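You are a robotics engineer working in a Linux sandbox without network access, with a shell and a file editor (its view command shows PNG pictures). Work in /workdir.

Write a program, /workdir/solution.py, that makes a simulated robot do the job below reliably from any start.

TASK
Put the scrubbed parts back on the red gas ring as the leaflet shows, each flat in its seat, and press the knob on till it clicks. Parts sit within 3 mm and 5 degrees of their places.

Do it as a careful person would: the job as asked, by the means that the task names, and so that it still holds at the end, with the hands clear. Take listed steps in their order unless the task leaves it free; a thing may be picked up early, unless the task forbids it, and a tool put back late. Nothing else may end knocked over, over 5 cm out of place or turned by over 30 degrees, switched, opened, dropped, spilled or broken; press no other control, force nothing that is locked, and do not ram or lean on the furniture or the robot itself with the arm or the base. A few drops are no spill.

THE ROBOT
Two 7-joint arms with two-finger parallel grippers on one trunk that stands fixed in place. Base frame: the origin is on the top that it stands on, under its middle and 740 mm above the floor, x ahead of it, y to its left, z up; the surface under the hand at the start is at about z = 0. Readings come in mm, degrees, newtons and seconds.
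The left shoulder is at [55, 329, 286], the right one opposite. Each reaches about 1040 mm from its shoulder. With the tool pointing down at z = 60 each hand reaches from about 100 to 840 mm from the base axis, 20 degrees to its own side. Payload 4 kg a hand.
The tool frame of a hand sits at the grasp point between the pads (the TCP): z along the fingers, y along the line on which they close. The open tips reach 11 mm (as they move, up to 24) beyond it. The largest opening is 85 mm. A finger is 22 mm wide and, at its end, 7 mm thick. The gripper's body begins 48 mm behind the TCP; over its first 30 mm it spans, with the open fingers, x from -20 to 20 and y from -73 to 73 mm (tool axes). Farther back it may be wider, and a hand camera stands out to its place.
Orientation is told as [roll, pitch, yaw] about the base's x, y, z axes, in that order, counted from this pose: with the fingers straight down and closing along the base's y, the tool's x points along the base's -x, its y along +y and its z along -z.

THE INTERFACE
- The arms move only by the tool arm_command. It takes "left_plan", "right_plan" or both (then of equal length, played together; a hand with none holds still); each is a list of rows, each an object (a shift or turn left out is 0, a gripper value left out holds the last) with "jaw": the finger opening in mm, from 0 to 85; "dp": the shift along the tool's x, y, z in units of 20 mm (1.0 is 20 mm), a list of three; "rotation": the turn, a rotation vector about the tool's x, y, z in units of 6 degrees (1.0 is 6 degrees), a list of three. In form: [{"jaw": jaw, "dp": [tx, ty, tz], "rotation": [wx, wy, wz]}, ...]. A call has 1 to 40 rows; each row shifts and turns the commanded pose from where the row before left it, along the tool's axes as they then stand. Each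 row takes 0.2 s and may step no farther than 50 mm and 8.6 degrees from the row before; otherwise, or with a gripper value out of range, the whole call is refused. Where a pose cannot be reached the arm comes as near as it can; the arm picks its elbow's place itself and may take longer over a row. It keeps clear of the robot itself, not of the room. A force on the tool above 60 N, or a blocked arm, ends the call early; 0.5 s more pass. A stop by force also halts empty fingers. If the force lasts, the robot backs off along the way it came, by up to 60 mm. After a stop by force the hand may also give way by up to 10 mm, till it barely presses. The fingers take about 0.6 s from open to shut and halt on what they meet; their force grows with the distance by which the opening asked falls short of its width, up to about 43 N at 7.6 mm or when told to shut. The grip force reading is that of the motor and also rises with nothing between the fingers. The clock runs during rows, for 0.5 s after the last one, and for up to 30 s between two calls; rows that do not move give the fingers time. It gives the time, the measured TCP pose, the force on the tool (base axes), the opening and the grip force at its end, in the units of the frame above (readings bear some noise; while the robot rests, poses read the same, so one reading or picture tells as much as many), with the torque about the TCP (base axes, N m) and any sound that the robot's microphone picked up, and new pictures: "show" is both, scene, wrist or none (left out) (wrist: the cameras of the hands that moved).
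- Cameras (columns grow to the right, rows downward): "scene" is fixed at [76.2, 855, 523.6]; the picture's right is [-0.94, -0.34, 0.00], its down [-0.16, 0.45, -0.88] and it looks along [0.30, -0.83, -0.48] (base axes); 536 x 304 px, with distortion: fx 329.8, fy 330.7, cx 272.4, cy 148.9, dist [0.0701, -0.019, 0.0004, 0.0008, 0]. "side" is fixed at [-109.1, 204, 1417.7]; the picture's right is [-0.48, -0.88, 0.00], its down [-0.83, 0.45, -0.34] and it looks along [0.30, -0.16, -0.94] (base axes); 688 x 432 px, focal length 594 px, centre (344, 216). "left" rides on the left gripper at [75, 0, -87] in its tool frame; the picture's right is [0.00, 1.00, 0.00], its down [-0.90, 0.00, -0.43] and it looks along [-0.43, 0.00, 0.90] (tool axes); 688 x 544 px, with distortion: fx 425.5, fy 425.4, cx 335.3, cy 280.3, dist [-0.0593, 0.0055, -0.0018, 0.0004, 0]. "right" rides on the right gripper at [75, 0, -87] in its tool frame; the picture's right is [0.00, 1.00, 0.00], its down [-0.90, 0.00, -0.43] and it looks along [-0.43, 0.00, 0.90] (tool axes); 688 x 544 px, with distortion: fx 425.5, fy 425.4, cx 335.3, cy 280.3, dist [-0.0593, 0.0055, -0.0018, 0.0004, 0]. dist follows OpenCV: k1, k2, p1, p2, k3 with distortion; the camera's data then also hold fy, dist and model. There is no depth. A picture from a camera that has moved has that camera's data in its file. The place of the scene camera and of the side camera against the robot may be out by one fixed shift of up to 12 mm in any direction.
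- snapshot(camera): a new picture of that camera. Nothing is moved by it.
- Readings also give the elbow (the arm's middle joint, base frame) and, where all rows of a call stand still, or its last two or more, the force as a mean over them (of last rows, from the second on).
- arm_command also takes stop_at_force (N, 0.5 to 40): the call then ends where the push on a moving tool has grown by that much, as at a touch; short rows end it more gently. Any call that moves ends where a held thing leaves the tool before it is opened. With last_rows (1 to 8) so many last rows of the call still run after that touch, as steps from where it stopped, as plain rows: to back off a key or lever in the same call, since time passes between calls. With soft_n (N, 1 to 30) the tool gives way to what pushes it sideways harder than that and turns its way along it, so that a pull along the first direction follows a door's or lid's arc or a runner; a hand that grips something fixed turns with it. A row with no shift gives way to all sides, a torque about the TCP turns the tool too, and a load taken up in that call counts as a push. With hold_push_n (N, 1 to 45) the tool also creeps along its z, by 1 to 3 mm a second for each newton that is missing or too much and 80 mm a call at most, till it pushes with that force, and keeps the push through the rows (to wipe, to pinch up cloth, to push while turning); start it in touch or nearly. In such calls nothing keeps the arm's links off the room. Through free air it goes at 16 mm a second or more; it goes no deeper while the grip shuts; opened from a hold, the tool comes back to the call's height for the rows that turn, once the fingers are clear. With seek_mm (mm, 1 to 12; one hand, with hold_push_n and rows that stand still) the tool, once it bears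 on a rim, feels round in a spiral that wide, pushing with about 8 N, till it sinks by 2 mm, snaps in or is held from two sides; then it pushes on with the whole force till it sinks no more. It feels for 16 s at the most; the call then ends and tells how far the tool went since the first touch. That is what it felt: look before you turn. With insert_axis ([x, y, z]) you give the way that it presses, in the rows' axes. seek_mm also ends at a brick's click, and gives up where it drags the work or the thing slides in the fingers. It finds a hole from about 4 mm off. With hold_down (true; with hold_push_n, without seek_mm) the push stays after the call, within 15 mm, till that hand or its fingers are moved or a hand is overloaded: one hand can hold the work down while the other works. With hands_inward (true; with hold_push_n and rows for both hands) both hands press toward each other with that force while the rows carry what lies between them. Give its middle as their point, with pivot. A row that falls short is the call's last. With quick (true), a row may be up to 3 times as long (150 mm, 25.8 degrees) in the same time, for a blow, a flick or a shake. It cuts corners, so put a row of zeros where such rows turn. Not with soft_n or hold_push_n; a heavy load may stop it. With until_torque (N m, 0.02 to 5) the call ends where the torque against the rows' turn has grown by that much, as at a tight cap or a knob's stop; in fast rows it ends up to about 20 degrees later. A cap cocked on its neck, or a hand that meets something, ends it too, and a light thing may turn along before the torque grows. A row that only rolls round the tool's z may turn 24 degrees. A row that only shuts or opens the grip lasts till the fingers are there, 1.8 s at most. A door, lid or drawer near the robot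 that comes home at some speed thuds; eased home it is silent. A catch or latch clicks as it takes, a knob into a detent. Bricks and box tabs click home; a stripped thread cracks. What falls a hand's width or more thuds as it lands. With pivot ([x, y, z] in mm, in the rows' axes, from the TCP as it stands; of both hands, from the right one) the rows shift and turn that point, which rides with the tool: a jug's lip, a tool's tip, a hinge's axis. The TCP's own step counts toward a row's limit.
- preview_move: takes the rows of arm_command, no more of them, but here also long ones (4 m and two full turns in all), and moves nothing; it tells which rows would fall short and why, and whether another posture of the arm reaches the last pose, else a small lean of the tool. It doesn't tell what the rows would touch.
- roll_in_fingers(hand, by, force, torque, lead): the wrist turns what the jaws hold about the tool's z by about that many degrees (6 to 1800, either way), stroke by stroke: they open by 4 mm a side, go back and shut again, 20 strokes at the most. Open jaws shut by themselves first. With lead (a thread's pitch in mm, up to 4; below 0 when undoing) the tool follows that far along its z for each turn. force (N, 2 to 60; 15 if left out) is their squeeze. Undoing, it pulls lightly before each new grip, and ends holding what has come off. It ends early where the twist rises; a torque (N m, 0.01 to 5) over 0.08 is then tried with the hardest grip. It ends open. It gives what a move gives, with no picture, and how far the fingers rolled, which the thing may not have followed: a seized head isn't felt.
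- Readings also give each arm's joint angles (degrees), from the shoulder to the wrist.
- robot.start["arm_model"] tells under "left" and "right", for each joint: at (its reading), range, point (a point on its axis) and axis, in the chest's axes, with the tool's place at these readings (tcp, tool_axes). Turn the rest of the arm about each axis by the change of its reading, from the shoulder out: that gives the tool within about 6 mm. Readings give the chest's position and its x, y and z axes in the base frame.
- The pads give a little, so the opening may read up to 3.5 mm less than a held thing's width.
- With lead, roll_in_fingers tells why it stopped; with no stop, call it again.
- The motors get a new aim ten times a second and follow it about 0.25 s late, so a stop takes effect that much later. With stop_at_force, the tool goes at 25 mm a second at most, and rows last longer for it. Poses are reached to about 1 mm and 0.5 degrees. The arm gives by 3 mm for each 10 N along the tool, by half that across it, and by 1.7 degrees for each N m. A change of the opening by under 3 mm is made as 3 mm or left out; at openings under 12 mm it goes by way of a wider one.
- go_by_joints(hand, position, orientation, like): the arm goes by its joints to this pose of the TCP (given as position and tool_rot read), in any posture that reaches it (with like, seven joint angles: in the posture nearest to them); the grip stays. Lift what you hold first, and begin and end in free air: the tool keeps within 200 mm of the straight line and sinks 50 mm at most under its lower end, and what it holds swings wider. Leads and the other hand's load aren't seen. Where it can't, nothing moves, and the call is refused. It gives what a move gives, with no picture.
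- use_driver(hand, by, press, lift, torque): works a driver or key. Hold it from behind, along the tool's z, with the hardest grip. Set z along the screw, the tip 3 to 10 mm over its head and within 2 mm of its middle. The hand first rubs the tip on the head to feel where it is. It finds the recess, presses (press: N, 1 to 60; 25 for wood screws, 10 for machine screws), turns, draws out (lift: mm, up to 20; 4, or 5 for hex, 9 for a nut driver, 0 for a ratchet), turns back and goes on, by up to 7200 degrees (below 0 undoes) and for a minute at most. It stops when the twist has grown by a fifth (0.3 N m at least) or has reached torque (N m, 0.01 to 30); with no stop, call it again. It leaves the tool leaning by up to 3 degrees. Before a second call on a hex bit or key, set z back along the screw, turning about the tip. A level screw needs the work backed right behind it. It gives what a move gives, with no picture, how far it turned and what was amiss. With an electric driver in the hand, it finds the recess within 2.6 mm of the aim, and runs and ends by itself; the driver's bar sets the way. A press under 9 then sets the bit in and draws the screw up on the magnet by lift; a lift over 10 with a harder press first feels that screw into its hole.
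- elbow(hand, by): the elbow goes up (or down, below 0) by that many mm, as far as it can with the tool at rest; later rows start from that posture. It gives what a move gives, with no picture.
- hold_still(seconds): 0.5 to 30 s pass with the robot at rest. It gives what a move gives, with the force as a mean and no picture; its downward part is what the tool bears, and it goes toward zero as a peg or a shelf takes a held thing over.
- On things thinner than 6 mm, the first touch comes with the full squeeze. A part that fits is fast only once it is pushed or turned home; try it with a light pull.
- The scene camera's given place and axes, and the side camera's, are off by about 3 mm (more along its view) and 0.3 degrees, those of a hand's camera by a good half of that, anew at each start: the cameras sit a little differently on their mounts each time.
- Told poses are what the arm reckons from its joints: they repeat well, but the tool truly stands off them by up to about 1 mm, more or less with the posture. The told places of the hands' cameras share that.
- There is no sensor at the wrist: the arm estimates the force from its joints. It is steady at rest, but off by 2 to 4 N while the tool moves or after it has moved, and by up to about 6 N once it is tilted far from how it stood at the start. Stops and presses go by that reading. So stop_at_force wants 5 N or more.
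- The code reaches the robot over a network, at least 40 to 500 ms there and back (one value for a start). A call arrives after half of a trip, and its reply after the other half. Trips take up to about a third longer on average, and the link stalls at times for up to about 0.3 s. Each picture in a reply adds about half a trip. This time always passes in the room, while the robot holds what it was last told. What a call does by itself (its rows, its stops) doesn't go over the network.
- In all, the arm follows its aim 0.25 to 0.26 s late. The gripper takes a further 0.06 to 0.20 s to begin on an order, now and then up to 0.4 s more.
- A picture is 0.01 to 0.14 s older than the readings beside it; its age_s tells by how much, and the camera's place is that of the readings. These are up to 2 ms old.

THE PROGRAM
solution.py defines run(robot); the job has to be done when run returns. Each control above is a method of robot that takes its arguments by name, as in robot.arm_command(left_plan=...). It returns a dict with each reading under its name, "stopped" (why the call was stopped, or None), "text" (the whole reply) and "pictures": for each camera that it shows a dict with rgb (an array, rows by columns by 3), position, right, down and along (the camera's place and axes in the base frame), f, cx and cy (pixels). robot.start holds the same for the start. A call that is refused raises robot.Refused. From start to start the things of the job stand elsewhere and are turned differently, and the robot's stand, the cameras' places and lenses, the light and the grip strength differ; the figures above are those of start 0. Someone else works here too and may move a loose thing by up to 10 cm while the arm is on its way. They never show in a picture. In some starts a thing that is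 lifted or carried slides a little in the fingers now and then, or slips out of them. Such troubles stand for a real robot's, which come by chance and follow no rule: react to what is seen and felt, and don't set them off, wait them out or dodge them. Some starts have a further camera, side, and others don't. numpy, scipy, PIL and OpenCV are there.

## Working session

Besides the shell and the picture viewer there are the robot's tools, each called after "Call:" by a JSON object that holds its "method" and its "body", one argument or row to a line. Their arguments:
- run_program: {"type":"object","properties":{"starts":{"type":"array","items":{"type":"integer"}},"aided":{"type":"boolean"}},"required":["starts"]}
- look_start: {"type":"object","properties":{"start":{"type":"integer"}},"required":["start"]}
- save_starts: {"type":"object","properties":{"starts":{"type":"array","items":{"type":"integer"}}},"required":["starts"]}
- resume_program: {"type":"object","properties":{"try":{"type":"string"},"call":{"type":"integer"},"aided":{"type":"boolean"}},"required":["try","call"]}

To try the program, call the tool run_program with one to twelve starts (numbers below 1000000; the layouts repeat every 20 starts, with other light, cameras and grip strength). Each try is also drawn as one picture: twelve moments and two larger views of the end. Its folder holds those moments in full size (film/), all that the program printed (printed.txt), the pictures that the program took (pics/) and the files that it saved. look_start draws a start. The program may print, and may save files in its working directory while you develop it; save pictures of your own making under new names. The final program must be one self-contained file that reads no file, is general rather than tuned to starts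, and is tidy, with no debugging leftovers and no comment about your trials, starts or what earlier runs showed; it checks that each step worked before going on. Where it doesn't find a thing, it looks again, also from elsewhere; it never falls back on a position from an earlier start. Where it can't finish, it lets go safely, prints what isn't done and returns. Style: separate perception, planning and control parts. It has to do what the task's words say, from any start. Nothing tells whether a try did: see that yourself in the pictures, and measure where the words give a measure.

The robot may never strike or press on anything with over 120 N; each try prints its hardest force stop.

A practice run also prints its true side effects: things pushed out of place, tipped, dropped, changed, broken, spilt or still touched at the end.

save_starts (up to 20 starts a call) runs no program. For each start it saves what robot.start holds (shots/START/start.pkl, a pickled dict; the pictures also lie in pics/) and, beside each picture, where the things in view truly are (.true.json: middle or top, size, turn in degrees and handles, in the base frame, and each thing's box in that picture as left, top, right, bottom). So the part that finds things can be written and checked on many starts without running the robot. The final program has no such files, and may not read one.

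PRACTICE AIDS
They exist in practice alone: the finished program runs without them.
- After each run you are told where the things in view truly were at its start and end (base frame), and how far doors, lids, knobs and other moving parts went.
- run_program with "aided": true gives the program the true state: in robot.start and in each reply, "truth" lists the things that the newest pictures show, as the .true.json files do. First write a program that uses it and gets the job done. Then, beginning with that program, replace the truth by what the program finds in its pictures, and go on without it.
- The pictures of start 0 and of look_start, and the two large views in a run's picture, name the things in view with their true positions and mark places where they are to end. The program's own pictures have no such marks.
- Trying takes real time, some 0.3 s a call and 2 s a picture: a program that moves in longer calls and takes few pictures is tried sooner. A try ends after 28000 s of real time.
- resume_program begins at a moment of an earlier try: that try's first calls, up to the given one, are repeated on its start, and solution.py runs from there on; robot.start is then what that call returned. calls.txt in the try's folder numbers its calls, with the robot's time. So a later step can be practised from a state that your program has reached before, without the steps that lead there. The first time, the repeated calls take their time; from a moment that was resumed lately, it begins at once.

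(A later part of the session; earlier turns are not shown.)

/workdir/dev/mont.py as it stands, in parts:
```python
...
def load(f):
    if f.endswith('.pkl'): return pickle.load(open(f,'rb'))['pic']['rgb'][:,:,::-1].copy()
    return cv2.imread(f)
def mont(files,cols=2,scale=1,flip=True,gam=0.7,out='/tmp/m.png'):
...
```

```bash
cd /workdir; grep -E " t |still|TOUCH" runs/004_start1/printed.txt | sed 's/None//; s/  */ /g' | cut -c1-200 | head -60
```

```text
left t 1.5 want [400 400 250] [ 0. 0. 20.] got [399.2 400. 250.1] [0.1, -0.1, 20.0] F [2.1, -3.4, 2.3] J [39.6, 13.4, 62.7, 109.4, -13.1, 64.9, -172.0] 
right t 3.0 want [447.5 14. 285.7] [ 0. 20. 0.] got [447.1 14.6 286.1] [-0.1, 20.1, -0.2] F [1.1, -0.8, 1.5] J [34.2, 43.2, -1.5, 49.7, -10.7, 103.4, 143.3] 
right t 5.6 want [405. -2. 272.5] [ 0. 10. -45.] got [406. -2.6 271.7] [0.2, 10.2, -45.2] F [1.5, 0.4, 2.2] J [42.6, 25.1, 9.0, 81.8, -14.3, 75.5, 104.4] 
right t 8.2 want [389. -8.6 272.5] [ 0. 10. -90.] got [388.3 -8.9 272.2] [0.0, 10.0, -89.6] F [0.0, 1.6, 0.8] J [51.1, 18.0, 16.4, 92.9, -14.5, 64.7, 60.3] 
right t 10.4 want [414.9 -30.9 164.5] [ 0. 20. -60.] got [415.3 -31.4 165.1] [0.2, 19.9, -59.8] F [1.5, -1.1, 1.1] J [19.6, 30.6, -10.5, 98.0, -18.2, 53.6, 102.5] 
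right t 12.7 want [383.2 24. 195.8] [ 0. -10. -60.] got [384.1 24. 196.2] [-0.1, -10.0, -60.2] F [3.7, 0.4, 2.2] J [54.2, 31.5, 1.6, 85.7, 9.0, 67.1, 63.2] 
right t 15.8 want [320.4 14. 198.1] [ 0. -30. 0.] got [319.4 14.2 197.6] [-0.1, -30.0, 0.2] F [3.1, -0.1, 2.4] J [70.6, 18.7, -2.9, 115.4, 43.6, 45.5, 75.8] 
right t 18.5 want [421.6 25.8 172.1] [ 0. 10. 20.] got [422.2 25.6 172.1] [0.2, 10.2, 20.1] F [-1.3, 0.6, 2.1] J [26.2, 44.0, -30.4, 73.5, 15.7, 76.3, 144.4] 
right t 21.3 want [269.1 14. 150.9] [ 0. -25. 0.] got [269.6 14. 150.3] [0.1, -25.2, -0.3] F [3.2, 1.0, 1.1] J [84.4, 21.9, 9.4, 119.8, 35.7, 37.8, 75.5] 
right t 24.1 want [329.2 14. 134.2] [ 0. 20. 0.] got [328.7 14.7 135.2] [0.1, 19.9, 0.3] F [-1.6, -1.1, 2.4] J [29.5, 40.2, -21.6, 88.9, -1.0, 66.5, 132.8] 
right t 26.2 want [350 60 200] [0. 0. 0.] got [349.9 60. 199.5] [-0.4, 0.2, 0.0] F [1.5, -2.2, -0.7] J [42.4, 31.0, -17.2, 86.8, 9.8, 64.1, 118.3] 
still [350.2 60.4 199. ] [-0.4, 0.3, 0.0]
right t 29.1 want [350 60 200] [0. 0. 0.] got [349.5 58.9 199.8] [-0.2, -0.2, 0.0] F [2.0, 0.4, 1.9] J [42.4, 30.6, -17.2, 87.5, 10.0, 63.5, 118.2] 
right t 30.2 want [350 60 200] [0. 0. 0.] got [349.8 60.6 200.1] [0.3, 0.0, 0.0] F [1.7, 1.0, 1.2] J [42.0, 30.6, -17.4, 87.5, 9.6, 63.2, 118.6] 
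right t 31.6 want [380 20 130] [0. 0. 0.] got [380.4 19.2 129.9] [0.2, 0.1, 0.0] F [1.6, 0.2, 0.5] J [37.5, 34.3, -14.9, 95.6, 10.4, 51.4, 123.6] 
still [380. 19.3 130.2] [0.1, 0.0, 0.0]
right t 34.6 want [380 20 130] [0. 0. 0.] got [380.5 20.8 130.2] [0.1, 0.0, 0.0] F [1.5, 0.4, -0.4] J [37.7, 34.4, -14.8, 95.4, 10.5, 51.6, 123.4] 
right t 35.7 want [380 20 130] [0. 0. 0.] got [380.1 19.3 130.3] [0.1, 0.0, 0.0] F [2.6, 0.9, -0.6] J [37.6, 34.2, -14.8, 95.7, 10.5, 51.4, 123.4] 
right t 36.8 want [380 20 110] [0. 0. 0.] got [379.4 20.1 109. ] [-0.4, -0.2, 0.0] F [1.1, -1.0, 2.4] J [38.4, 36.3, -14.3, 96.7, 11.7, 48.7, 122.2] 
still [379.5 20.2 109.3] [-0.3, -0.2, 0.0]
right t 39.8 want [380 20 110] [0. 0. 0.] got [380.6 20.5 110.1] [0.1, 0.0, 0.0] F [1.6, -1.2, 2.3] J [37.8, 36.1, -14.6, 96.7, 11.3, 48.5, 122.8] 
right t 40.9 want [380 20 110] [0. 0. 0.] got [379.3 20.4 110.2] [0.1, 0.0, 0.0] F [0.9, -0.6, 1.7] J [37.9, 36.0, -14.6, 96.9, 11.3, 48.4, 122.7] 
right t 42.2 want [329. 14. 115.] [0. 0. 0.] got [329.1 13.1 115.2] [0.1, 0.1, 0.0] F [1.7, 0.0, 1.6] J [40.9, 31.9, -15.6, 104.1, 11.3, 45.6, 117.9] 
right t 46.6 want [329. 14. 70.] [0. 0. 0.] got [329.1 13.5 85.4] [0.0, 0.3, 0.0] F [0.6, 0.6, 2.0] J [41.4, 35.1, -14.9, 105.5, 12.7, 41.2, 116.7] stopped in row 17 (right hand): the force on the too
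TOUCH plate [329.2 13.5 85.4] [1.0, 0.8, 1.6]
right t 49.5 want [329. 14. 125.] [0. 0. 0.] got [329.4 14.4 125.9] [-0.3, -0.2, 0.1] F [1.3, 0.0, -0.8] J [40.6, 31.1, -16.5, 103.0, 11.8, 47.6, 117.2] 
right t 50.8 want [389. 36. 115.] [0. 0. 0.] got [389.3 35.6 113.6] [0.1, 0.3, -0.4] F [0.2, 1.3, 0.9] J [37.4, 38.0, -16.4, 92.6, 12.5, 51.4, 121.3] 
right t 53.3 want [389. 36. 70.] [0. 0. 0.] got [388.8 35.6 103.8] [0.1, 0.1, -0.4] F [3.0, 0.4, 2.3] J [37.6, 38.7, -16.2, 93.4, 13.0, 49.7, 120.8] stopped in row 8 (right hand): the force on the too
TOUCH boss [388.8 35.7 103.8] [3.1, 0.6, 1.9]
right t 56.1 want [389. 36. 125.] [0. 0. 0.] got [389.2 35.7 125.1] [0.1, 0.1, 0.1] F [-0.2, 0.7, 1.2] J [37.0, 36.9, -17.1, 92.1, 12.6, 52.8, 121.6] 
right t 57.8 want [389. -86. 115.] [0. 0. 0.] got [388.5 -86. 114.6] [0.0, -0.2, 0.2] F [2.7, 1.4, 1.4] J [23.2, 29.6, -18.7, 109.4, 13.7, 43.0, 130.6] 
right t 62.4 want [389. -86. 70.] [0. 0. 0.] got [388.4 -85.9 85.5] [-0.1, -0.2, 0.2] F [-0.5, 0.8, 2.1] J [25.1, 32.7, -16.2, 111.0, 14.4, 38.2, 129.9] stopped in row 18 (right hand): the force on th
TOUCH plate2 [388.6 -85.9 85.5] [-0.4, 0.7, 1.7]
right t 65.3 want [389. -86. 125.] [0. 0. 0.] got [389.3 -86.4 125. ] [-0.2, 0.1, -0.3] F [2.2, 0.1, 0.1] J [23.2, 28.7, -18.4, 108.2, 12.4, 45.3, 131.4] 
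right t 66.8 want [ 380 -100 230] [0. 0. 0.] got [ 380. -100.2 229.7] [0.3, 0.1, -0.2] F [0.5, 1.0, -1.2] J [18.0, 17.9, -22.5, 101.8, 7.4, 61.7, 136.7] 
right t 69.1 want [ 478.9 -337.6 237.5] [ 0. 20. -20.] got [ 480. -338.3 237.9] [0.2, 20.1, -19.6] F [0.3, 0.4, 0.3] J [-11.6, 33.5, -11.2, 77.6, -0.3, 88.6, 161.6] 
right t 72.0 want [ 345.9 -289.2 205.8] [ 0. -25. -20.] got [ 346.7 -287.7 205.4] [-0.5, -25.3, -20.0] F [2.1, 1.1, 2.6] J [2.2, -5.1, -23.9, 138.9, 31.9, 32.2, 108.3] 
right t 75.1 want [ 418.2 -279.7 222. ] [ 0. -10. -80.] got [ 417.9 -280. 221.9] [-0.1, -9.6, -80.0] F [1.7, 0.3, 0.9] J [-1.3, 14.9, -21.3, 108.2, 17.0, 60.8, 71.8] 
right t 77.8 want [ 411.3 -341.7 204.3] [ 0. 10. -120.] got [ 411.2 -341.7 204.6] [0.2, 9.8, -120.0] F [2.2, -0.3, 2.5] J [-21.6, 11.4, -13.4, 116.0, -8.5, 49.5, 73.8] 
right t 81.0 want [ 425. -198.7 194.9] [ -0. -35. -90.] got [ 425.3 -197.9 195.4] [0.1, -35.2, -90.0] F [2.0, 1.1, 0.0] J [29.5, 34.3, -16.7, 93.9, 33.4, 82.5, 31.2] 
right t 83.8 want [ 380 -300 230] [ 0. 0. -60.] got [ 379.6 -301.5 229.3] [0.3, 0.2, -59.7] F [1.9, -0.1, 0.7] J [-34.8, 11.3, -45.7, 113.3, 9.0, 58.9, 105.3] 
right t 85.5 want [ 285.9 -320.5 102.6] [ 0. 25. -40.] got [ 285.8 -319.6 102.7] [0.1, 25.3, -40.2] F [1.9, -0.1, 0.2] J [-45.2, 35.2, -44.4, 124.6, 11.0, 50.2, 133.3] 
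right t 91.4 want [ 225.8 -290.2 119.6] [ 0. 0. -150.] got [ 242.6 -297.9 116.9] [-5.1, 4.9, -123.4] F [2.1, 0.5, 1.9] J [-64.1, 34.4, -87.8, 144.8, 44.3, 41.4, -1.9] 
right t 94.5 want [ 262.4 -282. 137.3] [ 0. -15. -180.] got [ 261.8 -282. 138. ] [0.0, -14.9, 180.0] F [2.0, -0.2, 1.0] J [-38.0, 27.4, -62.5, 129.0, 22.3, 54.2, -40.5] 
right t 99.5 want [ 304.9 -443.5 98.6] [ 0. 25. -40.] got [ 306. -442.8 97.4] [0.5, 24.9, -39.3] F [0.8, 0.5, -1.1] J [-73.9, 77.8, -93.3, 112.8, 52.9, 92.8, 101.3] 
right t 103.9 want [ 244.8 -413.2 115.6] [ 0. 0. -150.] got [ 244.9 -413.4 115.7] [-0.1, -0.4, -150.4] F [1.1, -1.6, 2.5] J [-85.1, 33.1, -84.2, 142.6, 49.3, 45.9, -7.5] 
right t 106.3 want [ 281.4 -405. 133.3] [ 0. -15. -180.] got [ 281.3 -404.7 134. ] [-0.1, -14.9, 179.9] F [1.5, -0.3, -0.9] J [-61.9, 34.6, -67.2, 125.3, 34.6, 61.9, -28.1] 
right t 109.3 want [ 380 -300 230] [ 0. 0. -120.] got [ 379.2 -299.8 230.4] [0.0, -0.2, -119.7] F [-0.7, -1.0, 0.0] J [-54.3, 36.9, -92.1, 112.5, 38.8, 73.6, 9.0] 
left t 111.3 want [473.3 334.2 140.7] [ 0. 25. 40.] got [473.7 333.5 140.5] [0.4, 25.2, 40.3] F [1.7, -0.1, 1.0] J [22.1, 51.4, 59.0, 88.0, -43.6, 92.8, -174.8] 
left t 113.6 want [427. 285.1 156.1] [ 0. -5. 120.] got [457.7 319.1 145. ] [5.0, 15.8, 66.4] F [-0.1, -0.5, 2.0] J [36.1, 75.9, 105.3, 100.5, -66.8, 117.5, -175.5] 
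left t 115.2 want [493.7 292. 159.7] [ 0. -25. 180.] got [456.9 319.9 145.1] [4.8, 15.7, 66.7] F [0.9, -2.4, 1.3] J [36.1, 75.7, 105.3, 101.0, -66.8, 117.2, -175.5] 
left t 116.8 want [380 360 160] [ 0. 0. 100.] got [448.2 325. 146.2] [4.4, 14.0, 69.7] F [3.5, -3.0, 1.3] J [36.7, 76.6, 108.1, 104.1, -66.7, 117.4, -175.5] 
left t 118.5 want [510.7 452.6 86.6] [ 0. 25. 40.] got [509.5 452.9 85.9] [-0.2, 25.5, 39.7] F [1.5, -1.6, 2.2] J [10.4, 72.4, 77.7, 74.5, -60.4, 107.2, -157.8] 
left t 121.0 want [459.7 428.6 105.8] [ 0. -5. 120.] got [487.8 442.2 93.6] [5.5, 12.6, 74.6] F [1.8, -1.3, 1.5] J [19.4, 84.8, 105.7, 94.0, -76.9, 117.5, -175.4] 
left t 122.6 want [497.2 416. 120.5] [ 0. -25. 180.] got [486.5 442.7 94.2] [5.2, 12.4, 74.6] F [1.2, -0.5, 1.9] J [19.5, 84.6, 105.7, 94.6, -76.8, 117.2, -175.0] 
left t 124.2 want [380 360 160] [ 0. 0. 100.] got [467.1 429.1 105.6] [4.3, 9.9, 78.4] F [2.7, -0.6, 0.2] J [22.9, 84.5, 109.4, 101.4, -75.1, 117.4, -175.1] 
left t 126.3 want [445.7 450.6 78.6] [ 0. 25. 40.] got [445.6 451.3 78. ] [-0.1, 25.1, 40.2] F [1.5, -2.5, 2.6] J [14.3, 71.9, 81.1, 90.0, -58.2, 102.8, -146.9] 
left t 129.3 want [394.7 426.6 97.8] [ 0. -5. 120.] got [412. 436. 90.6] [5.0, 5.9, 90.8] F [1.5, -0.2, 3.7] J [23.7, 89.0, 114.4, 114.1, -72.7, 117.3, -175.4] 
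left t 131.0 want [432.2 414. 112.5] [ 0. -25. 180.] got [410.8 436.6 91. ] [5.0, 6.0, 91.3] F [1.1, 0.5, 0.1] J [23.5, 88.9, 114.3, 114.3, -72.6, 117.3, -175.5] 
left t 132.7 want [380 360 160] [ 0. 0. 100.] got [405.5 428.7 99. ] [4.2, 5.1, 91.7] F [2.8, -0.4, 1.2] J [25.2, 88.2, 115.9, 116.2, -71.2, 117.0, -175.3] 
```

```bash
cd /workdir; cat > dev/geo.py <<'EOF'
import pickle, numpy as np, cv2
from scipy.spatial.transform import Rotation as Rot
class V:
    def __init__(s, f):
        d = pickle.load(open(f, 'rb')); pic = d['pic']; s.d = d
        s.rgb = pic['rgb']; s.pos = np.array(pic['position'], float)
        s.R = np.stack([pic['right'], pic['down'], pic['along']], 1)
        s.K = np.array([[pic['f'], 0, pic['cx']], [0, pic['fy'], pic['cy']], [0, 0, 1]]); s.dist = np.array(pic['dist'])
    def proj(s, P):
        c = (np.asarray(P, float) - s.pos) @ s.R
        x, y = c[..., 0] / c[..., 2], c[..., 1] / c[..., 2]; r2 = x * x + y * y
        k1, k2, p1, p2, k3 = s.dist; k = 1 + r2 * (k1 + r2 * (k2 + r2 * k3))
        return np.stack([s.K[0, 0] * (x * k + 2 * p1 * x * y + p2 * (r2 + 2 * x * x)) + s.K[0, 2], s.K[1, 1] * (y * k + p1 * (r2 + 2 * y * y) + 2 * p2 * x * y) + s.K[1, 2]], -1)
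    def rect(s, c, z, half, n=600, yaw=0):
        t = (np.arange(n) + .5 - n / 2) * 2 * half / n
        B, A = np.meshgrid(-t, -t); a = np.radians(yaw)
        P = np.stack([c[0] + A * np.cos(a) - B * np.sin(a), c[1] + A * np.sin(a) + B * np.cos(a), np.full_like(A, z)], -1)
        uv = s.proj(P).astype(np.float32)
        return cv2.remap(s.rgb[:, :, ::-1], uv[..., 0], uv[..., 1], cv2.INTER_CUBIC)
def norm(im, g=0.7):
    return (np.clip(im / np.percentile(im, 99.5), 0, 1) ** g * 255).astype(np.uint8)
def grid(im, half, step):
    n = im.shape[0]; o = im.copy()
    for v in np.arange(-int(half / step) * step, half, step):
        k = int(round(n / 2 + v * n / 2 / half - .5)); cv2.line(o, (k, 0), (k, n), (0, 0, 255) if v == 0 else (255, 255, 0)); cv2.line(o, (0, k), (n, k), (0, 0, 255) if v == 0 else (255, 255, 0))
    return cv2.addWeighted(im, .75, o, .25, 0)
EOF
python3 - <<'EOF'
import sys; sys.path.insert(0,'dev')
from geo import *; from mont import mont
D='runs/004_start1/'
ims=[grid(norm(V(D+'ring0.pkl').rect([377,14],62,160,640,-2)),160,20),grid(norm(V(D+'ring2.pkl').rect([377,14],62,160,640,-2)),160,20),
 grid(norm(V(D+'support0.pkl').rect([425,-318],80,100,640,9)),100,10),norm(V(D+'support4.pkl').rgb[::-1,::-1,::-1])]
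mont(ims,2,1,flip=False,gam=1)
EOF
```

```text
(no output)
```

View /tmp/m.png

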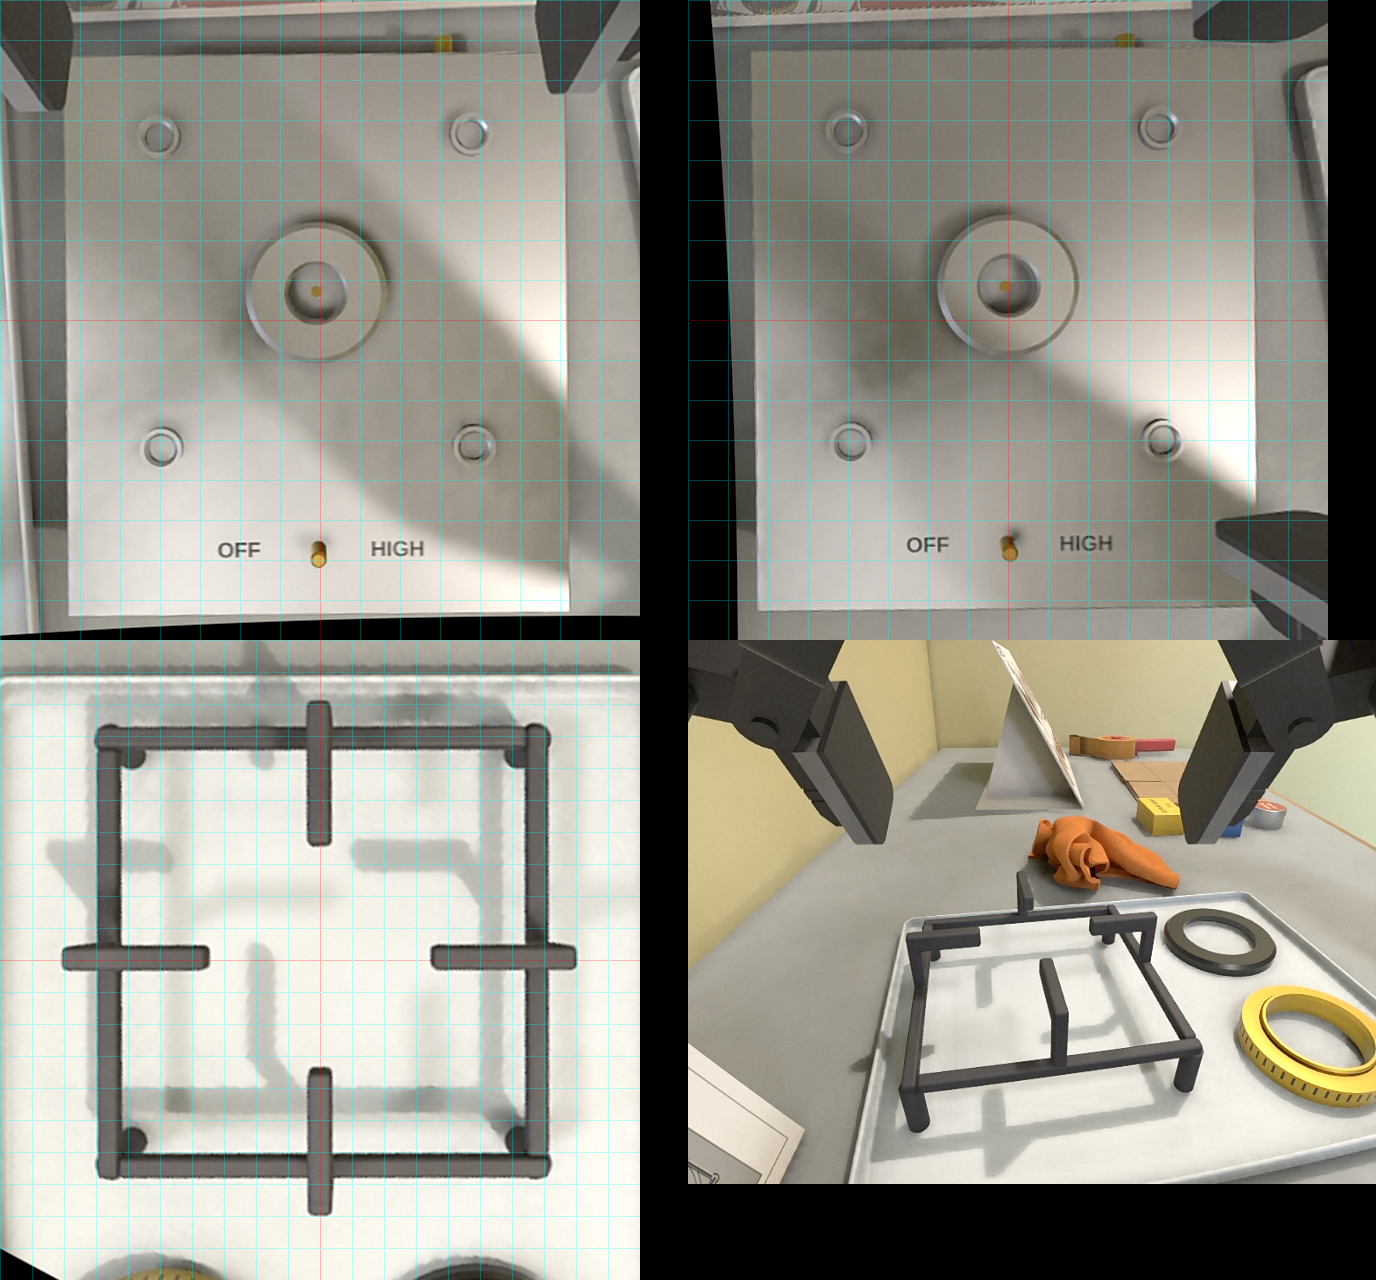

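```bash
cd /workdir; cat > dev/p0_head.py <<'EOF'
"""Reassemble the gas ring as its leaflet shows and press the knob on.

Lengths are in mm, angles in degrees, forces in N. A pose is a 4 x 4 matrix.
"""
from dataclasses import dataclass

import cv2
import numpy as np
from scipy.ndimage import maximum_filter
from scipy.spatial.transform import Rotation

# ----------------------------------------------------------------------------------------------
# Poses
# ----------------------------------------------------------------------------------------------

UP = np.array([0.0, 0.0, 1.0])
FINGERS_DOWN = np.diag([-1.0, 1.0, -1.0])


def pose(position=(0, 0, 0), axes=np.eye(3)):
    result = np.eye(4)
    result[:3, :3], result[:3, 3] = axes, position
    return result


def turn(vector):
    return Rotation.from_rotvec(vector, degrees=True).as_matrix()


def turn_between(start, end):
    """Rotation vector, in the axes of the first pose, that leads to the second."""
    return Rotation.from_matrix(start[:3, :3].T @ end[:3, :3]).as_rotvec(degrees=True)


def upright(x, y, z, yaw=0.0):
    return pose((x, y, z), turn(UP * yaw))


def inverse(frame):
    return pose(-frame[:3, :3].T @ frame[:3, 3], frame[:3, :3].T)


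def apply(frame, points):
    return np.asarray(points, float) @ frame[:3, :3].T + frame[:3, 3]


def shifted(frame, shift):
    return pose(frame[:3, 3] + shift, frame[:3, :3])


def yaw_of(frame):
    return np.degrees(np.arctan2(frame[1, 0] - frame[0, 1], frame[0, 0] + frame[1, 1]))


def tilt_of(frame):
    return np.degrees(np.arccos(np.clip(frame[2, 2], -1, 1)))


def wrap(angle, period=360.0):
    return (angle + period / 2) % period - period / 2


def heading(angle):
    return np.array([np.cos(np.radians(angle)), np.sin(np.radians(angle)), 0.0])


def unit(vectors):
    return vectors / np.maximum(np.linalg.norm(vectors, axis=-1, keepdims=True), 1e-9)


def tool_axes(roll, pitch, yaw):
    return Rotation.from_euler("xyz", [roll, pitch, yaw], degrees=True).as_matrix() @ FINGERS_DOWN

EOF
cat > dev/p1_solids.py <<'EOF'

# ----------------------------------------------------------------------------------------------
# Solids: their edges, and the lines of sight that they block
# ----------------------------------------------------------------------------------------------

class Turned:
    """A solid of revolution. Its outline (radius, height) runs anticlockwise."""

    def __init__(self, outline, at=(0, 0), hidden=()):
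        self.outline = np.array(outline, float)
        self.at = np.array([*at, 0.0])
        self.hidden = hidden

    def edges(self, spacing):
        """Rows of point, tangent and the normals of the two faces that meet there."""
        sides = np.roll(self.outline, -1, axis=0) - self.outline
        normals = unit(np.stack([sides[:, 1], -sides[:, 0]], axis=1))
        rows = []
        for i, (radius, height) in enumerate(self.outline):
            if radius == 0 or i in self.hidden:
                continue
            count = max(20, int(2 * np.pi * radius / spacing))
            out = np.array([heading(a) for a in np.arange(count) * 360 / count])
            faces = [out * n[0] + UP * n[1] for n in (normals[i - 1], normals[i])]
            rows.append(np.stack([self.at + out * radius + UP * height, np.cross(UP, out), *faces], axis=1))
        return np.concatenate(rows)

    def blocks(self, eye, points):
        ray, eye = points - eye, eye - self.at
        (r0, z0), (dr, dz) = self.outline.T[:, :, None], (np.roll(self.outline, -1, axis=0) - self.outline).T[:, :, None]
        flat = dz == 0
        slope = dr / np.where(flat, 1, dz)
        start, growth = r0 + slope * (eye[2] - z0), slope * ray[:, 2]
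        a = (ray[:, :2] ** 2).sum(1) - growth ** 2
        b = ray[:, :2] @ eye[:2] - start * growth
        c = eye[:2] @ eye[:2] - start ** 2
        with np.errstate(divide="ignore", invalid="ignore"):
            t = (z0 - eye[2]) / ray[:, 2]
            along = (np.hypot(eye[0] + t * ray[:, 0], eye[1] + t * ray[:, 1]) - r0) / dr
            hit = flat & (t > 0) & (t < 1) & (along >= 0) & (along <= 1)
            for sign in (-1, 1):
                t = (-b + sign * np.sqrt(b * b - a * c)) / a
                along = (eye[2] + t * ray[:, 2] - z0) / dz
                hit |= ~flat & (t > 0) & (t < 1) & (along >= 0) & (along <= 1)
        return hit.any(axis=0)


class Bar:
    """A box between two corners, turned about the z axis. Edges run along the axes named."""

    def __init__(self, low, high, yaw=0.0, along="xyz"):
        self.low, self.high = np.minimum(low, high).astype(float), np.maximum(low, high).astype(float)
        self.axes = turn(UP * yaw)
        self.along = ["xyz".index(name) for name in along]

    def edges(self, spacing):
        rows, axis = [np.zeros((0, 4, 3))], np.eye(3)
        for i in self.along:
            j, k = (i + 1) % 3, (i + 2) % 3
            count = max(2, int((self.high[i] - self.low[i]) / spacing))
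            for side_j, side_k in ((-1, -1), (-1, 1), (1, -1), (1, 1)):
                row = np.tile([np.zeros(3), axis[i], side_j * axis[j], side_k * axis[k]], (count, 1, 1))
                row[:, 0, i] = np.linspace(self.low[i], self.high[i], count + 2)[1:-1]
                row[:, 0, j] = self.high[j] if side_j > 0 else self.low[j]
                row[:, 0, k] = self.high[k] if side_k > 0 else self.low[k]
                rows.append(row)
        return np.concatenate(rows) @ self.axes.T

    def blocks(self, eye, points):
        ray, eye = (points - eye) @ self.axes + 1e-9, eye @ self.axes
        near, far = (self.low - eye) / ray, (self.high - eye) / ray
        return np.maximum(np.minimum(near, far).max(1), 0) < np.minimum(np.maximum(near, far).min(1), 1)


class Shape:
    """A rigid thing made of solids; its origin is under its middle."""

    def __init__(self, solids, spacing=3.0, crease=0.6):
        self.solids, self.crease = solids, crease
        self.points, self.tangents, *self.faces = np.concatenate([s.edges(spacing) for s in solids]).transpose(1, 0, 2)

    def blocks(self, eye, points):
        return np.any([solid.blocks(eye, points) for solid in self.solids], axis=0)

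    def edge_weights(self, eye):
        """1 for an edge on the outline as seen from eye, less for a crease, 0 for a hidden one."""
        sight = unit(eye - self.points)
        facing = sum((face * sight).sum(1) > 0 for face in self.faces)
        lifted = self.points + 0.15 * unit(self.faces[0] + self.faces[1]) + 0.5 * sight
        return np.choose(facing, [0.0, 1.0, self.crease]) * ~self.blocks(eye, lifted)

EOF
cat > dev/tomo.py <<'EOF'
import sys; sys.path.insert(0,'dev')
from geo import *; from mont import mont
from scipy.optimize import minimize
from scipy.ndimage import map_coordinates
TH=np.linspace(0,2*np.pi,120,endpoint=False)
def prep(v,s=0.8):
    g=cv2.GaussianBlur(v.rgb.astype(np.float32),(0,0),s); v.g=np.stack([cv2.Sobel(g,cv2.CV_32F,1,0)/8,cv2.Sobel(g,cv2.CV_32F,0,1)/8],-1)
def strength(v,T,r,z):
    r=np.asarray(r,float)[...,None]; z=np.asarray(z,float)[...,None]
    def P(th): return np.stack([r*np.cos(th),r*np.sin(th),z+0*th],-1)@T[:3,:3].T+T[:3,3]
    a=v.proj(P(TH)); t=v.proj(P(TH+1e-3))-a; t/=np.linalg.norm(t,axis=-1,keepdims=True)+1e-12
    sh=a.shape[:-1]; a=a.reshape(-1,len(TH),2).astype(np.float32)
    o=0
    for c in range(3):
        g=cv2.remap(np.ascontiguousarray(v.g[:,:,c]),a[...,0],a[...,1],cv2.INTER_CUBIC).reshape(sh+(2,))
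        o=o+(g[...,0]*t[...,1]-g[...,1]*t[...,0])**2
    s=np.sqrt(o/3); return np.log1p(s/2).mean(-1)
def align(v,c,circles,dof=2):
    T=np.eye(4); r,z=np.array(circles,float).T
    def f(p):
        T[:3,3]=c; T[:len(p),3]+=p; return -strength(v,T,r,z).sum()
    prep(v,1.2)
    best=min(([x,y] for x in np.arange(-5,5.1,.7) for y in np.arange(-5,5.1,.7)),key=f); prep(v)
    p=minimize(f,list(best)+[0]*(dof-2),method='Nelder-Mead',options=dict(initial_simplex=np.array(list(best)+[0]*(dof-2))+np.vstack([np.zeros(dof),np.eye(dof)*.5]),xatol=.02)).x; f(p)
    return T.copy(),p
EOF
python3 - <<'EOF'
import sys; sys.path.insert(0,'dev')
from geo import *; from mont import mont
def crop(f,c,half,n=450,g=.75):
    v=V(f); c=np.array(c,float); d=c-v.pos; dist=np.linalg.norm(d); d/=dist
    r=np.cross(d,[0,0,1.]); r/=np.linalg.norm(r); u=np.cross(r,d)
    t=(np.arange(n)+.5-n/2)*2*half/n; X,Y=np.meshgrid(t,-t)
    uv=v.proj(c+X[...,None]*r+Y[...,None]*u).astype(np.float32)
    print(f.split('/')[-1],'elev',np.degrees(np.arcsin(-d[2])).round(1),'dist',dist.round())
    return grid(norm(cv2.remap(v.rgb[:,:,::-1],uv[...,0],uv[...,1],cv2.INTER_CUBIC),g),half,5 if half<40 else 10)
D='runs/004_start1/';E='runs/003_start0/';F='runs/002_start0/'
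ims=[crop(D+'ring5.pkl',[392,14,72],45),crop(D+'ring3.pkl',[392,14,72],45),crop(D+'ring7.pkl',[267,18,70],22),crop(D+'ring7.pkl',[316,94,62],22),
crop(F+'scrown.pkl',[470,422,17],25),crop(F+'knob.pkl',[405,416,9],25),crop(F+'knob.pkl',[348,411,14],25),crop(F+'base.pkl',[258,254,22],50),crop(D+'support4.pkl',[425,-318,42],110)]
mont(ims,3,1,flip=False,gam=1)
EOF
```

```text
ring5.pkl elev 42.0 dist 244.0
ring3.pkl elev 86.9 dist 200.0
ring7.pkl elev 50.9 dist 163.0
ring7.pkl elev 38.1 dist 218.0
scrown.pkl elev 51.9 dist 180.0
knob.pkl elev 50.0 dist 196.0
knob.pkl elev 64.6 dist 160.0
base.pkl elev 67.9 dist 181.0
support4.pkl elev 38.1 dist 294.0
```

View /tmp/m.png

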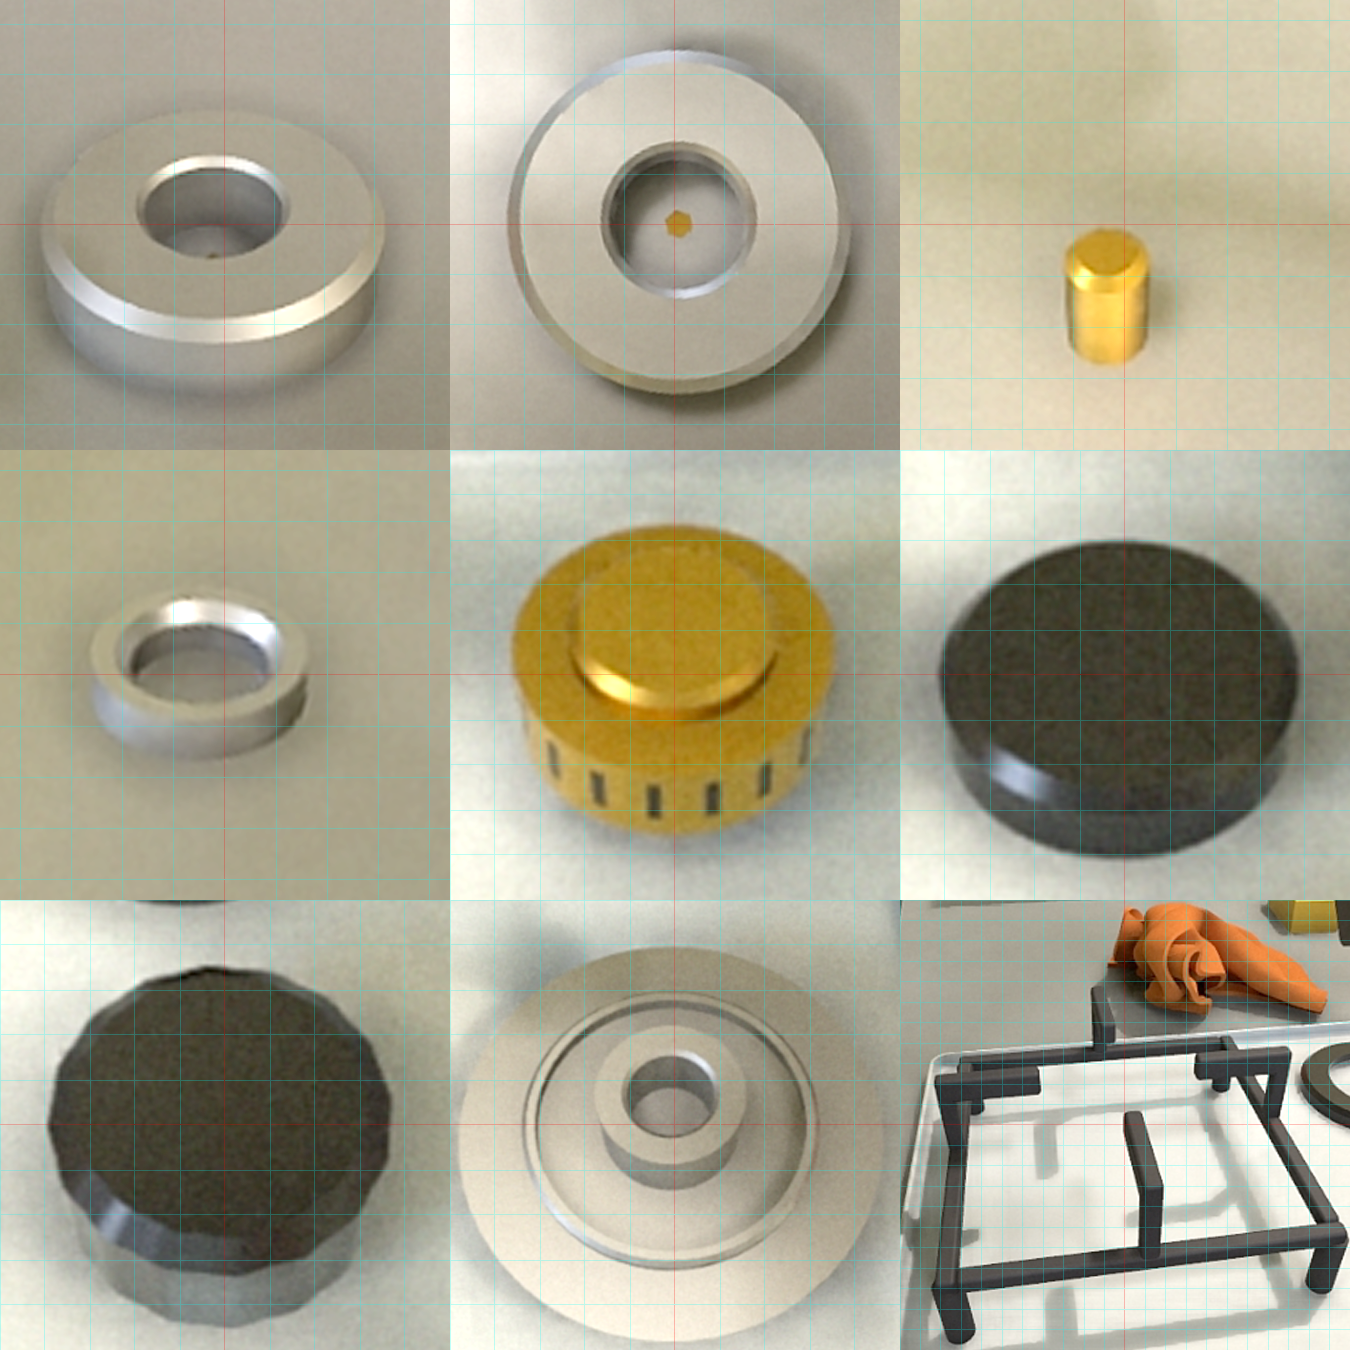

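```bash
cd /workdir; cat > /tmp/t.py <<'EOF'
import sys; sys.path.insert(0,'dev')
from tomo import *
D='runs/004_start1/';E='runs/003_start0/';F='runs/002_start0/'
def held(n,c):
    return c
jobs={
'boss':([(D+f'ring{i}.pkl',[392,14,62]) for i in (3,4,5,6,7)],[(33,15.5),(30.5,18),(15,18)],36,20),
'base':([(D+f'burner base{i}.pkl',[246,262,4]) for i in (0,1)]+[(F+'base.pkl',[258,254,4]),(F+'ring0.pkl',[258,254,4]),(E+'drip dish_held.pkl',None),(E+'burner base_pre.pkl',[258,254,4])],[(46,17),(15,36),(9.5,36)],48,38),
'crown':([(D+f'large crown{i}.pkl',[240,-282,4]) for i in (0,1,2)]+[(D+'support4.pkl',[240,-282,4]),(D+'cover ring0.pkl',[240,-282,4]),(F+'lcrown.pkl',[270,-284,4])],[(47,14),(31.5,18)],50,20),
'cover':([(D+f'cover ring{i}.pkl',[259,-405,4]) for i in (0,1,2)]+[(D+'support4.pkl',[259,-405,4]),(F+'cover.pkl',[300,-405,4]),(F+'lcrown.pkl',[300,-405,4])],[(49,8),(31,10)],52,12),
'dish':([(D+f'drip dish{i}.pkl',[423,292,4]) for i in (0,1)]+[(F+'dish.pkl',[434,295,4]),(F+'base.pkl',[434,295,4]),(F+'knob.pkl',[434,295,4])],[(84,14),(34.5,1.5)],88,16),
'small':([(D+f'small crown{i}.pkl',[467,416,4]) for i in (0,1)]+[(F+'scrown.pkl',[470,422,4]),(F+'knob.pkl',[470,422,4]),(F+'dish.pkl',[470,422,4])],[(17,21)],19,27),
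'trivet':([(D+f'pot trivet{i}.pkl',[258,380,4]) for i in (0,1,2)]+[(F+'base.pkl',[263,373,4]),(F+'trivet.pkl',[263,373,4])],[(53,16),(45,16)],56,18),
}
out=[]
for n,(vs,circ,R,H) in jobs.items():
    r0=0 if R<49 else (25 if R<60 else 30)
    r,z=np.meshgrid(np.arange(r0,R,.2),np.arange(H,-2,-.2)); S=0
    for f,c in vs:
        if c is None: continue
        v=V(f); T,p=align(v,np.array(c,float),circ); S=S+strength(v,T,r,z); 
    mx=(S==cv2.dilate(S,np.ones((7,7))))&(S>np.percentile(S,90))
    print(n,[(round(a,1),round(b,1),round(s,1)) for s,a,b in sorted(zip(S[mx].tolist(),r[mx].tolist(),z[mx].tolist()),reverse=True)[:9]])
    im=cv2.applyColorMap(cv2.normalize(S,None,0,255,cv2.NORM_MINMAX).astype(np.uint8),cv2.COLORMAP_TURBO); im=cv2.resize(im,None,fx=2,fy=2)
    for a in range(r0,R,5): cv2.line(im,((a-r0)*10,0),((a-r0)*10,999),(255,255,255)); cv2.putText(im,str(a),((a-r0)*10,12),0,.4,(255,255,255))
    for b in range(0,H,5): cv2.line(im,(0,(H-b)*10),(999,(H-b)*10),(255,255,255)); cv2.putText(im,str(b),(0,(H-b)*10),0,.4,(255,255,255))
    out.append(im)
mont([out[i] for i in (0,1,5,2,3,6,4)],3,.85,flip=False,gam=1)
EOF
python3 /tmp/t.py
```

```text
boss [(13.4, 16.8, 9.8), (15.0, 18.2, 9.5), (2.8, 1.0, 7.6), (30.4, 18.2, 7.4), (33.4, 15.2, 7.1), (2.6, 3.2, 6.5), (2.6, 5.2, 6.3), (2.2, 9.8, 6.0), (15.0, 2.6, 5.2)]Traceback (most recent call last):
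  File "/tmp/t.py", line 21, in <module>
    v=V(f); T,p=align(v,np.array(c,float),circ); S=S+strength(v,T,r,z);
                                                     ~~~~~~~~^^^^^^^^^
  File "/workdir/dev/tomo.py", line 15, in strength
    g=cv2.remap(np.ascontiguousarray(v.g[:,:,c]),a[...,0],a[...,1],cv2.INTER_CUBIC).reshape(sh+(2,))
      ~~~~~~~~~^^^^^^^^^^^^^^^^^^^^^^^^^^^^^^^^^^^^^^^^^^^^^^^^^^^^^^^^^^^^^^^^^^^^
cv2.error: OpenCV(4.12.0) /io/opencv/modules/imgproc/src/imgwarp.cpp:1713: error: (-215:Assertion failed) dst.cols < SHRT_MAX && dst.rows < SHRT_MAX && src.cols < SHRT_MAX && src.rows < SHRT_MAX in function 'remap'
```

View /tmp/m.png

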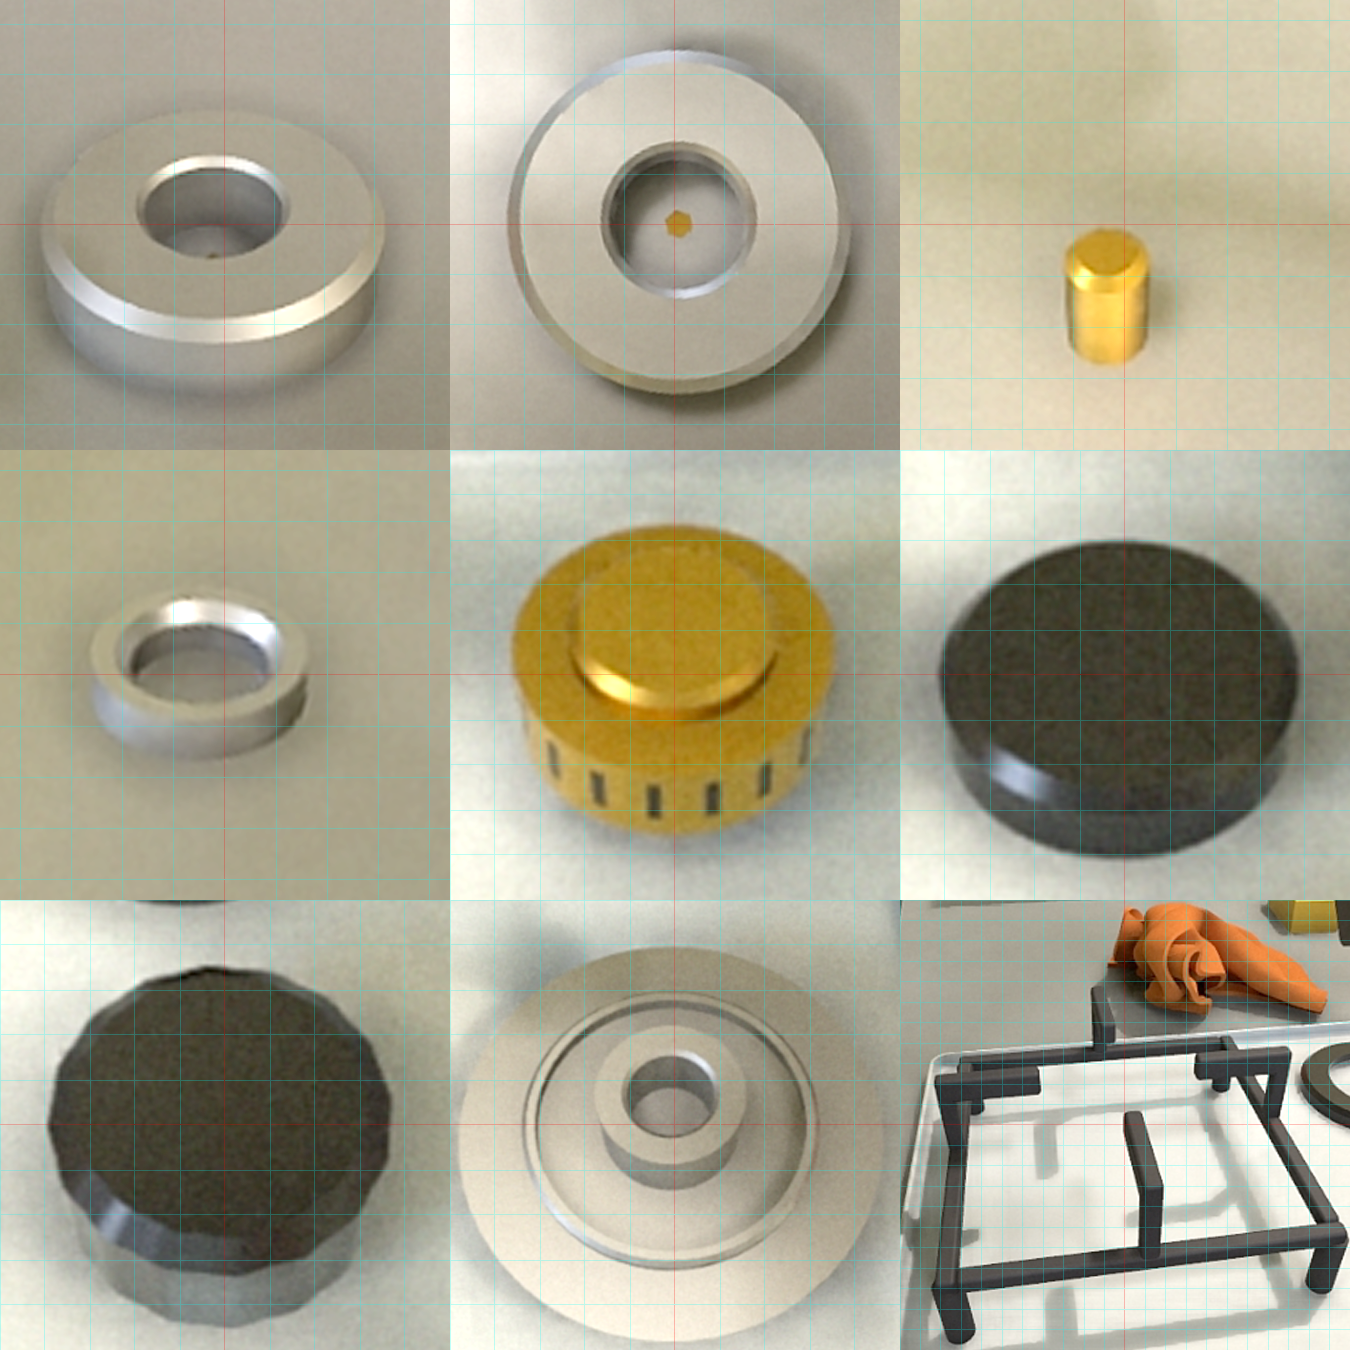

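```bash
cd /workdir; sed -i 's/a=a.reshape(-1,len(TH),2)/a=a.reshape(sh[0],-1,2)/' dev/tomo.py; sed -i 's/S=S+strength(v,T,r,z); /S=S+np.vstack([strength(v,T,r[:,k:k+200],z[:,k:k+200]).T for k in range(0,r.shape[1],200)]).T/' /tmp/t.py; python3 /tmp/t.py
```

```text
boss [(13.4, 16.8, 9.8), (15.0, 18.2, 9.5), (2.8, 1.0, 7.6), (30.4, 18.2, 7.4), (33.4, 15.2, 7.1), (2.6, 3.2, 6.5), (2.6, 5.2, 6.3), (2.2, 9.8, 6.0), (15.0, 2.6, 5.2)]
base [(9.4, 35.6, 12.1), (30.6, 21.2, 9.7), (29.0, 21.2, 9.3), (32.0, 18.2, 9.2), (32.2, 19.4, 9.2), (30.4, 17.0, 8.9), (30.0, 18.8, 8.8), (31.8, 16.4, 8.7), (31.6, 15.2, 8.7)]
crown [(32.2, 18.0, 11.0), (46.4, 14.0, 10.6), (34.0, 17.4, 9.8), (35.0, 13.8, 9.4), (34.6, 18.8, 9.1), (33.0, 0.2, 8.1)]
cover [(48.2, 8.0, 11.4), (31.0, 10.6, 9.6), (45.0, 11.4, 7.6)]
dish [(34.6, 1.6, 10.5), (74.4, 16.0, 7.8), (75.6, 13.0, 7.5), (75.0, 2.0, 7.3), (73.6, 6.8, 6.6), (84.0, 14.0, 6.3), (82.6, 16.0, 5.9), (77.8, 6.2, 5.8), (84.4, 11.6, 5.4)]
small [(17.0, 21.0, 11.0), (11.0, 23.8, 9.8), (9.6, 25.2, 9.4), (9.8, 22.4, 8.9), (10.8, 25.8, 8.9), (11.2, 21.2, 7.9), (15.6, 0.8, 6.2), (15.4, -0.2, 6.2), (18.2, 11.6, 6.1)]
trivet [(45.0, 16.0, 7.3), (43.8, 18.0, 7.1), (53.0, 16.0, 6.7), (43.2, 9.2, 6.5), (44.8, 6.8, 6.4), (46.0, 2.4, 5.4), (41.2, 5.2, 5.2), (47.4, -0.6, 5.2), (42.6, 3.6, 5.0)]
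```

```bash
cd /workdir; cat >> dev/geo.py <<'EOF'
def crop(f,c,half,n=450,g=.75,step=5,hy=None):
    v=V(f); c=np.array(c,float); d=c-v.pos; dist=np.linalg.norm(d); d/=dist
    r=np.cross(d,[0,0,1.]); r/=np.linalg.norm(r); u=np.cross(r,d)
    t=(np.arange(n)+.5-n/2)*2*half/n; X,Y=np.meshgrid(t,-t)
    uv=v.proj(c+X[...,None]*r+Y[...,None]*u).astype(np.float32)
    im=grid(norm(cv2.remap(v.rgb[:,:,::-1],uv[...,0],uv[...,1],cv2.INTER_CUBIC),g),half,step)
    if hy: k=int(hy/half*n/2); im=im[n//2-k:n//2+k]
    return im
EOF
python3 - <<'EOF'
import sys; sys.path.insert(0,'dev')
from geo import *; from mont import mont
D='runs/004_start1/';E='runs/003_start0/';F='runs/002_start0/'
k=dict(n=720,hy=22)
ims=[crop(E+'burner base_under40.pkl',[406,92,303],60,**k),crop(E+'drip dish_side.pkl',[490,70,330],60,**k),crop(E+'large crown_side.pkl',[414,-92,311],60,**k),crop(E+'cover ring_side.pkl',[414,-102,314],60,**k),
crop(E+'pot trivet_side.pkl',[410,104,308],60,**k),crop(D+'drip dish0.pkl',[423+60,292+50,12],60,**k),crop(F+'dish.pkl',[434+70,295,12],60,**k),crop(F+'dish.pkl',[434-70,295,12],60,**k),crop(F+'lcrown.pkl',[270+30,-284,14],60,**k),crop(D+'support4.pkl',[259,-405,9],60,**k)]
mont(ims,2,1,flip=False,gam=1)
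EOF
```

```text
(no output)
```

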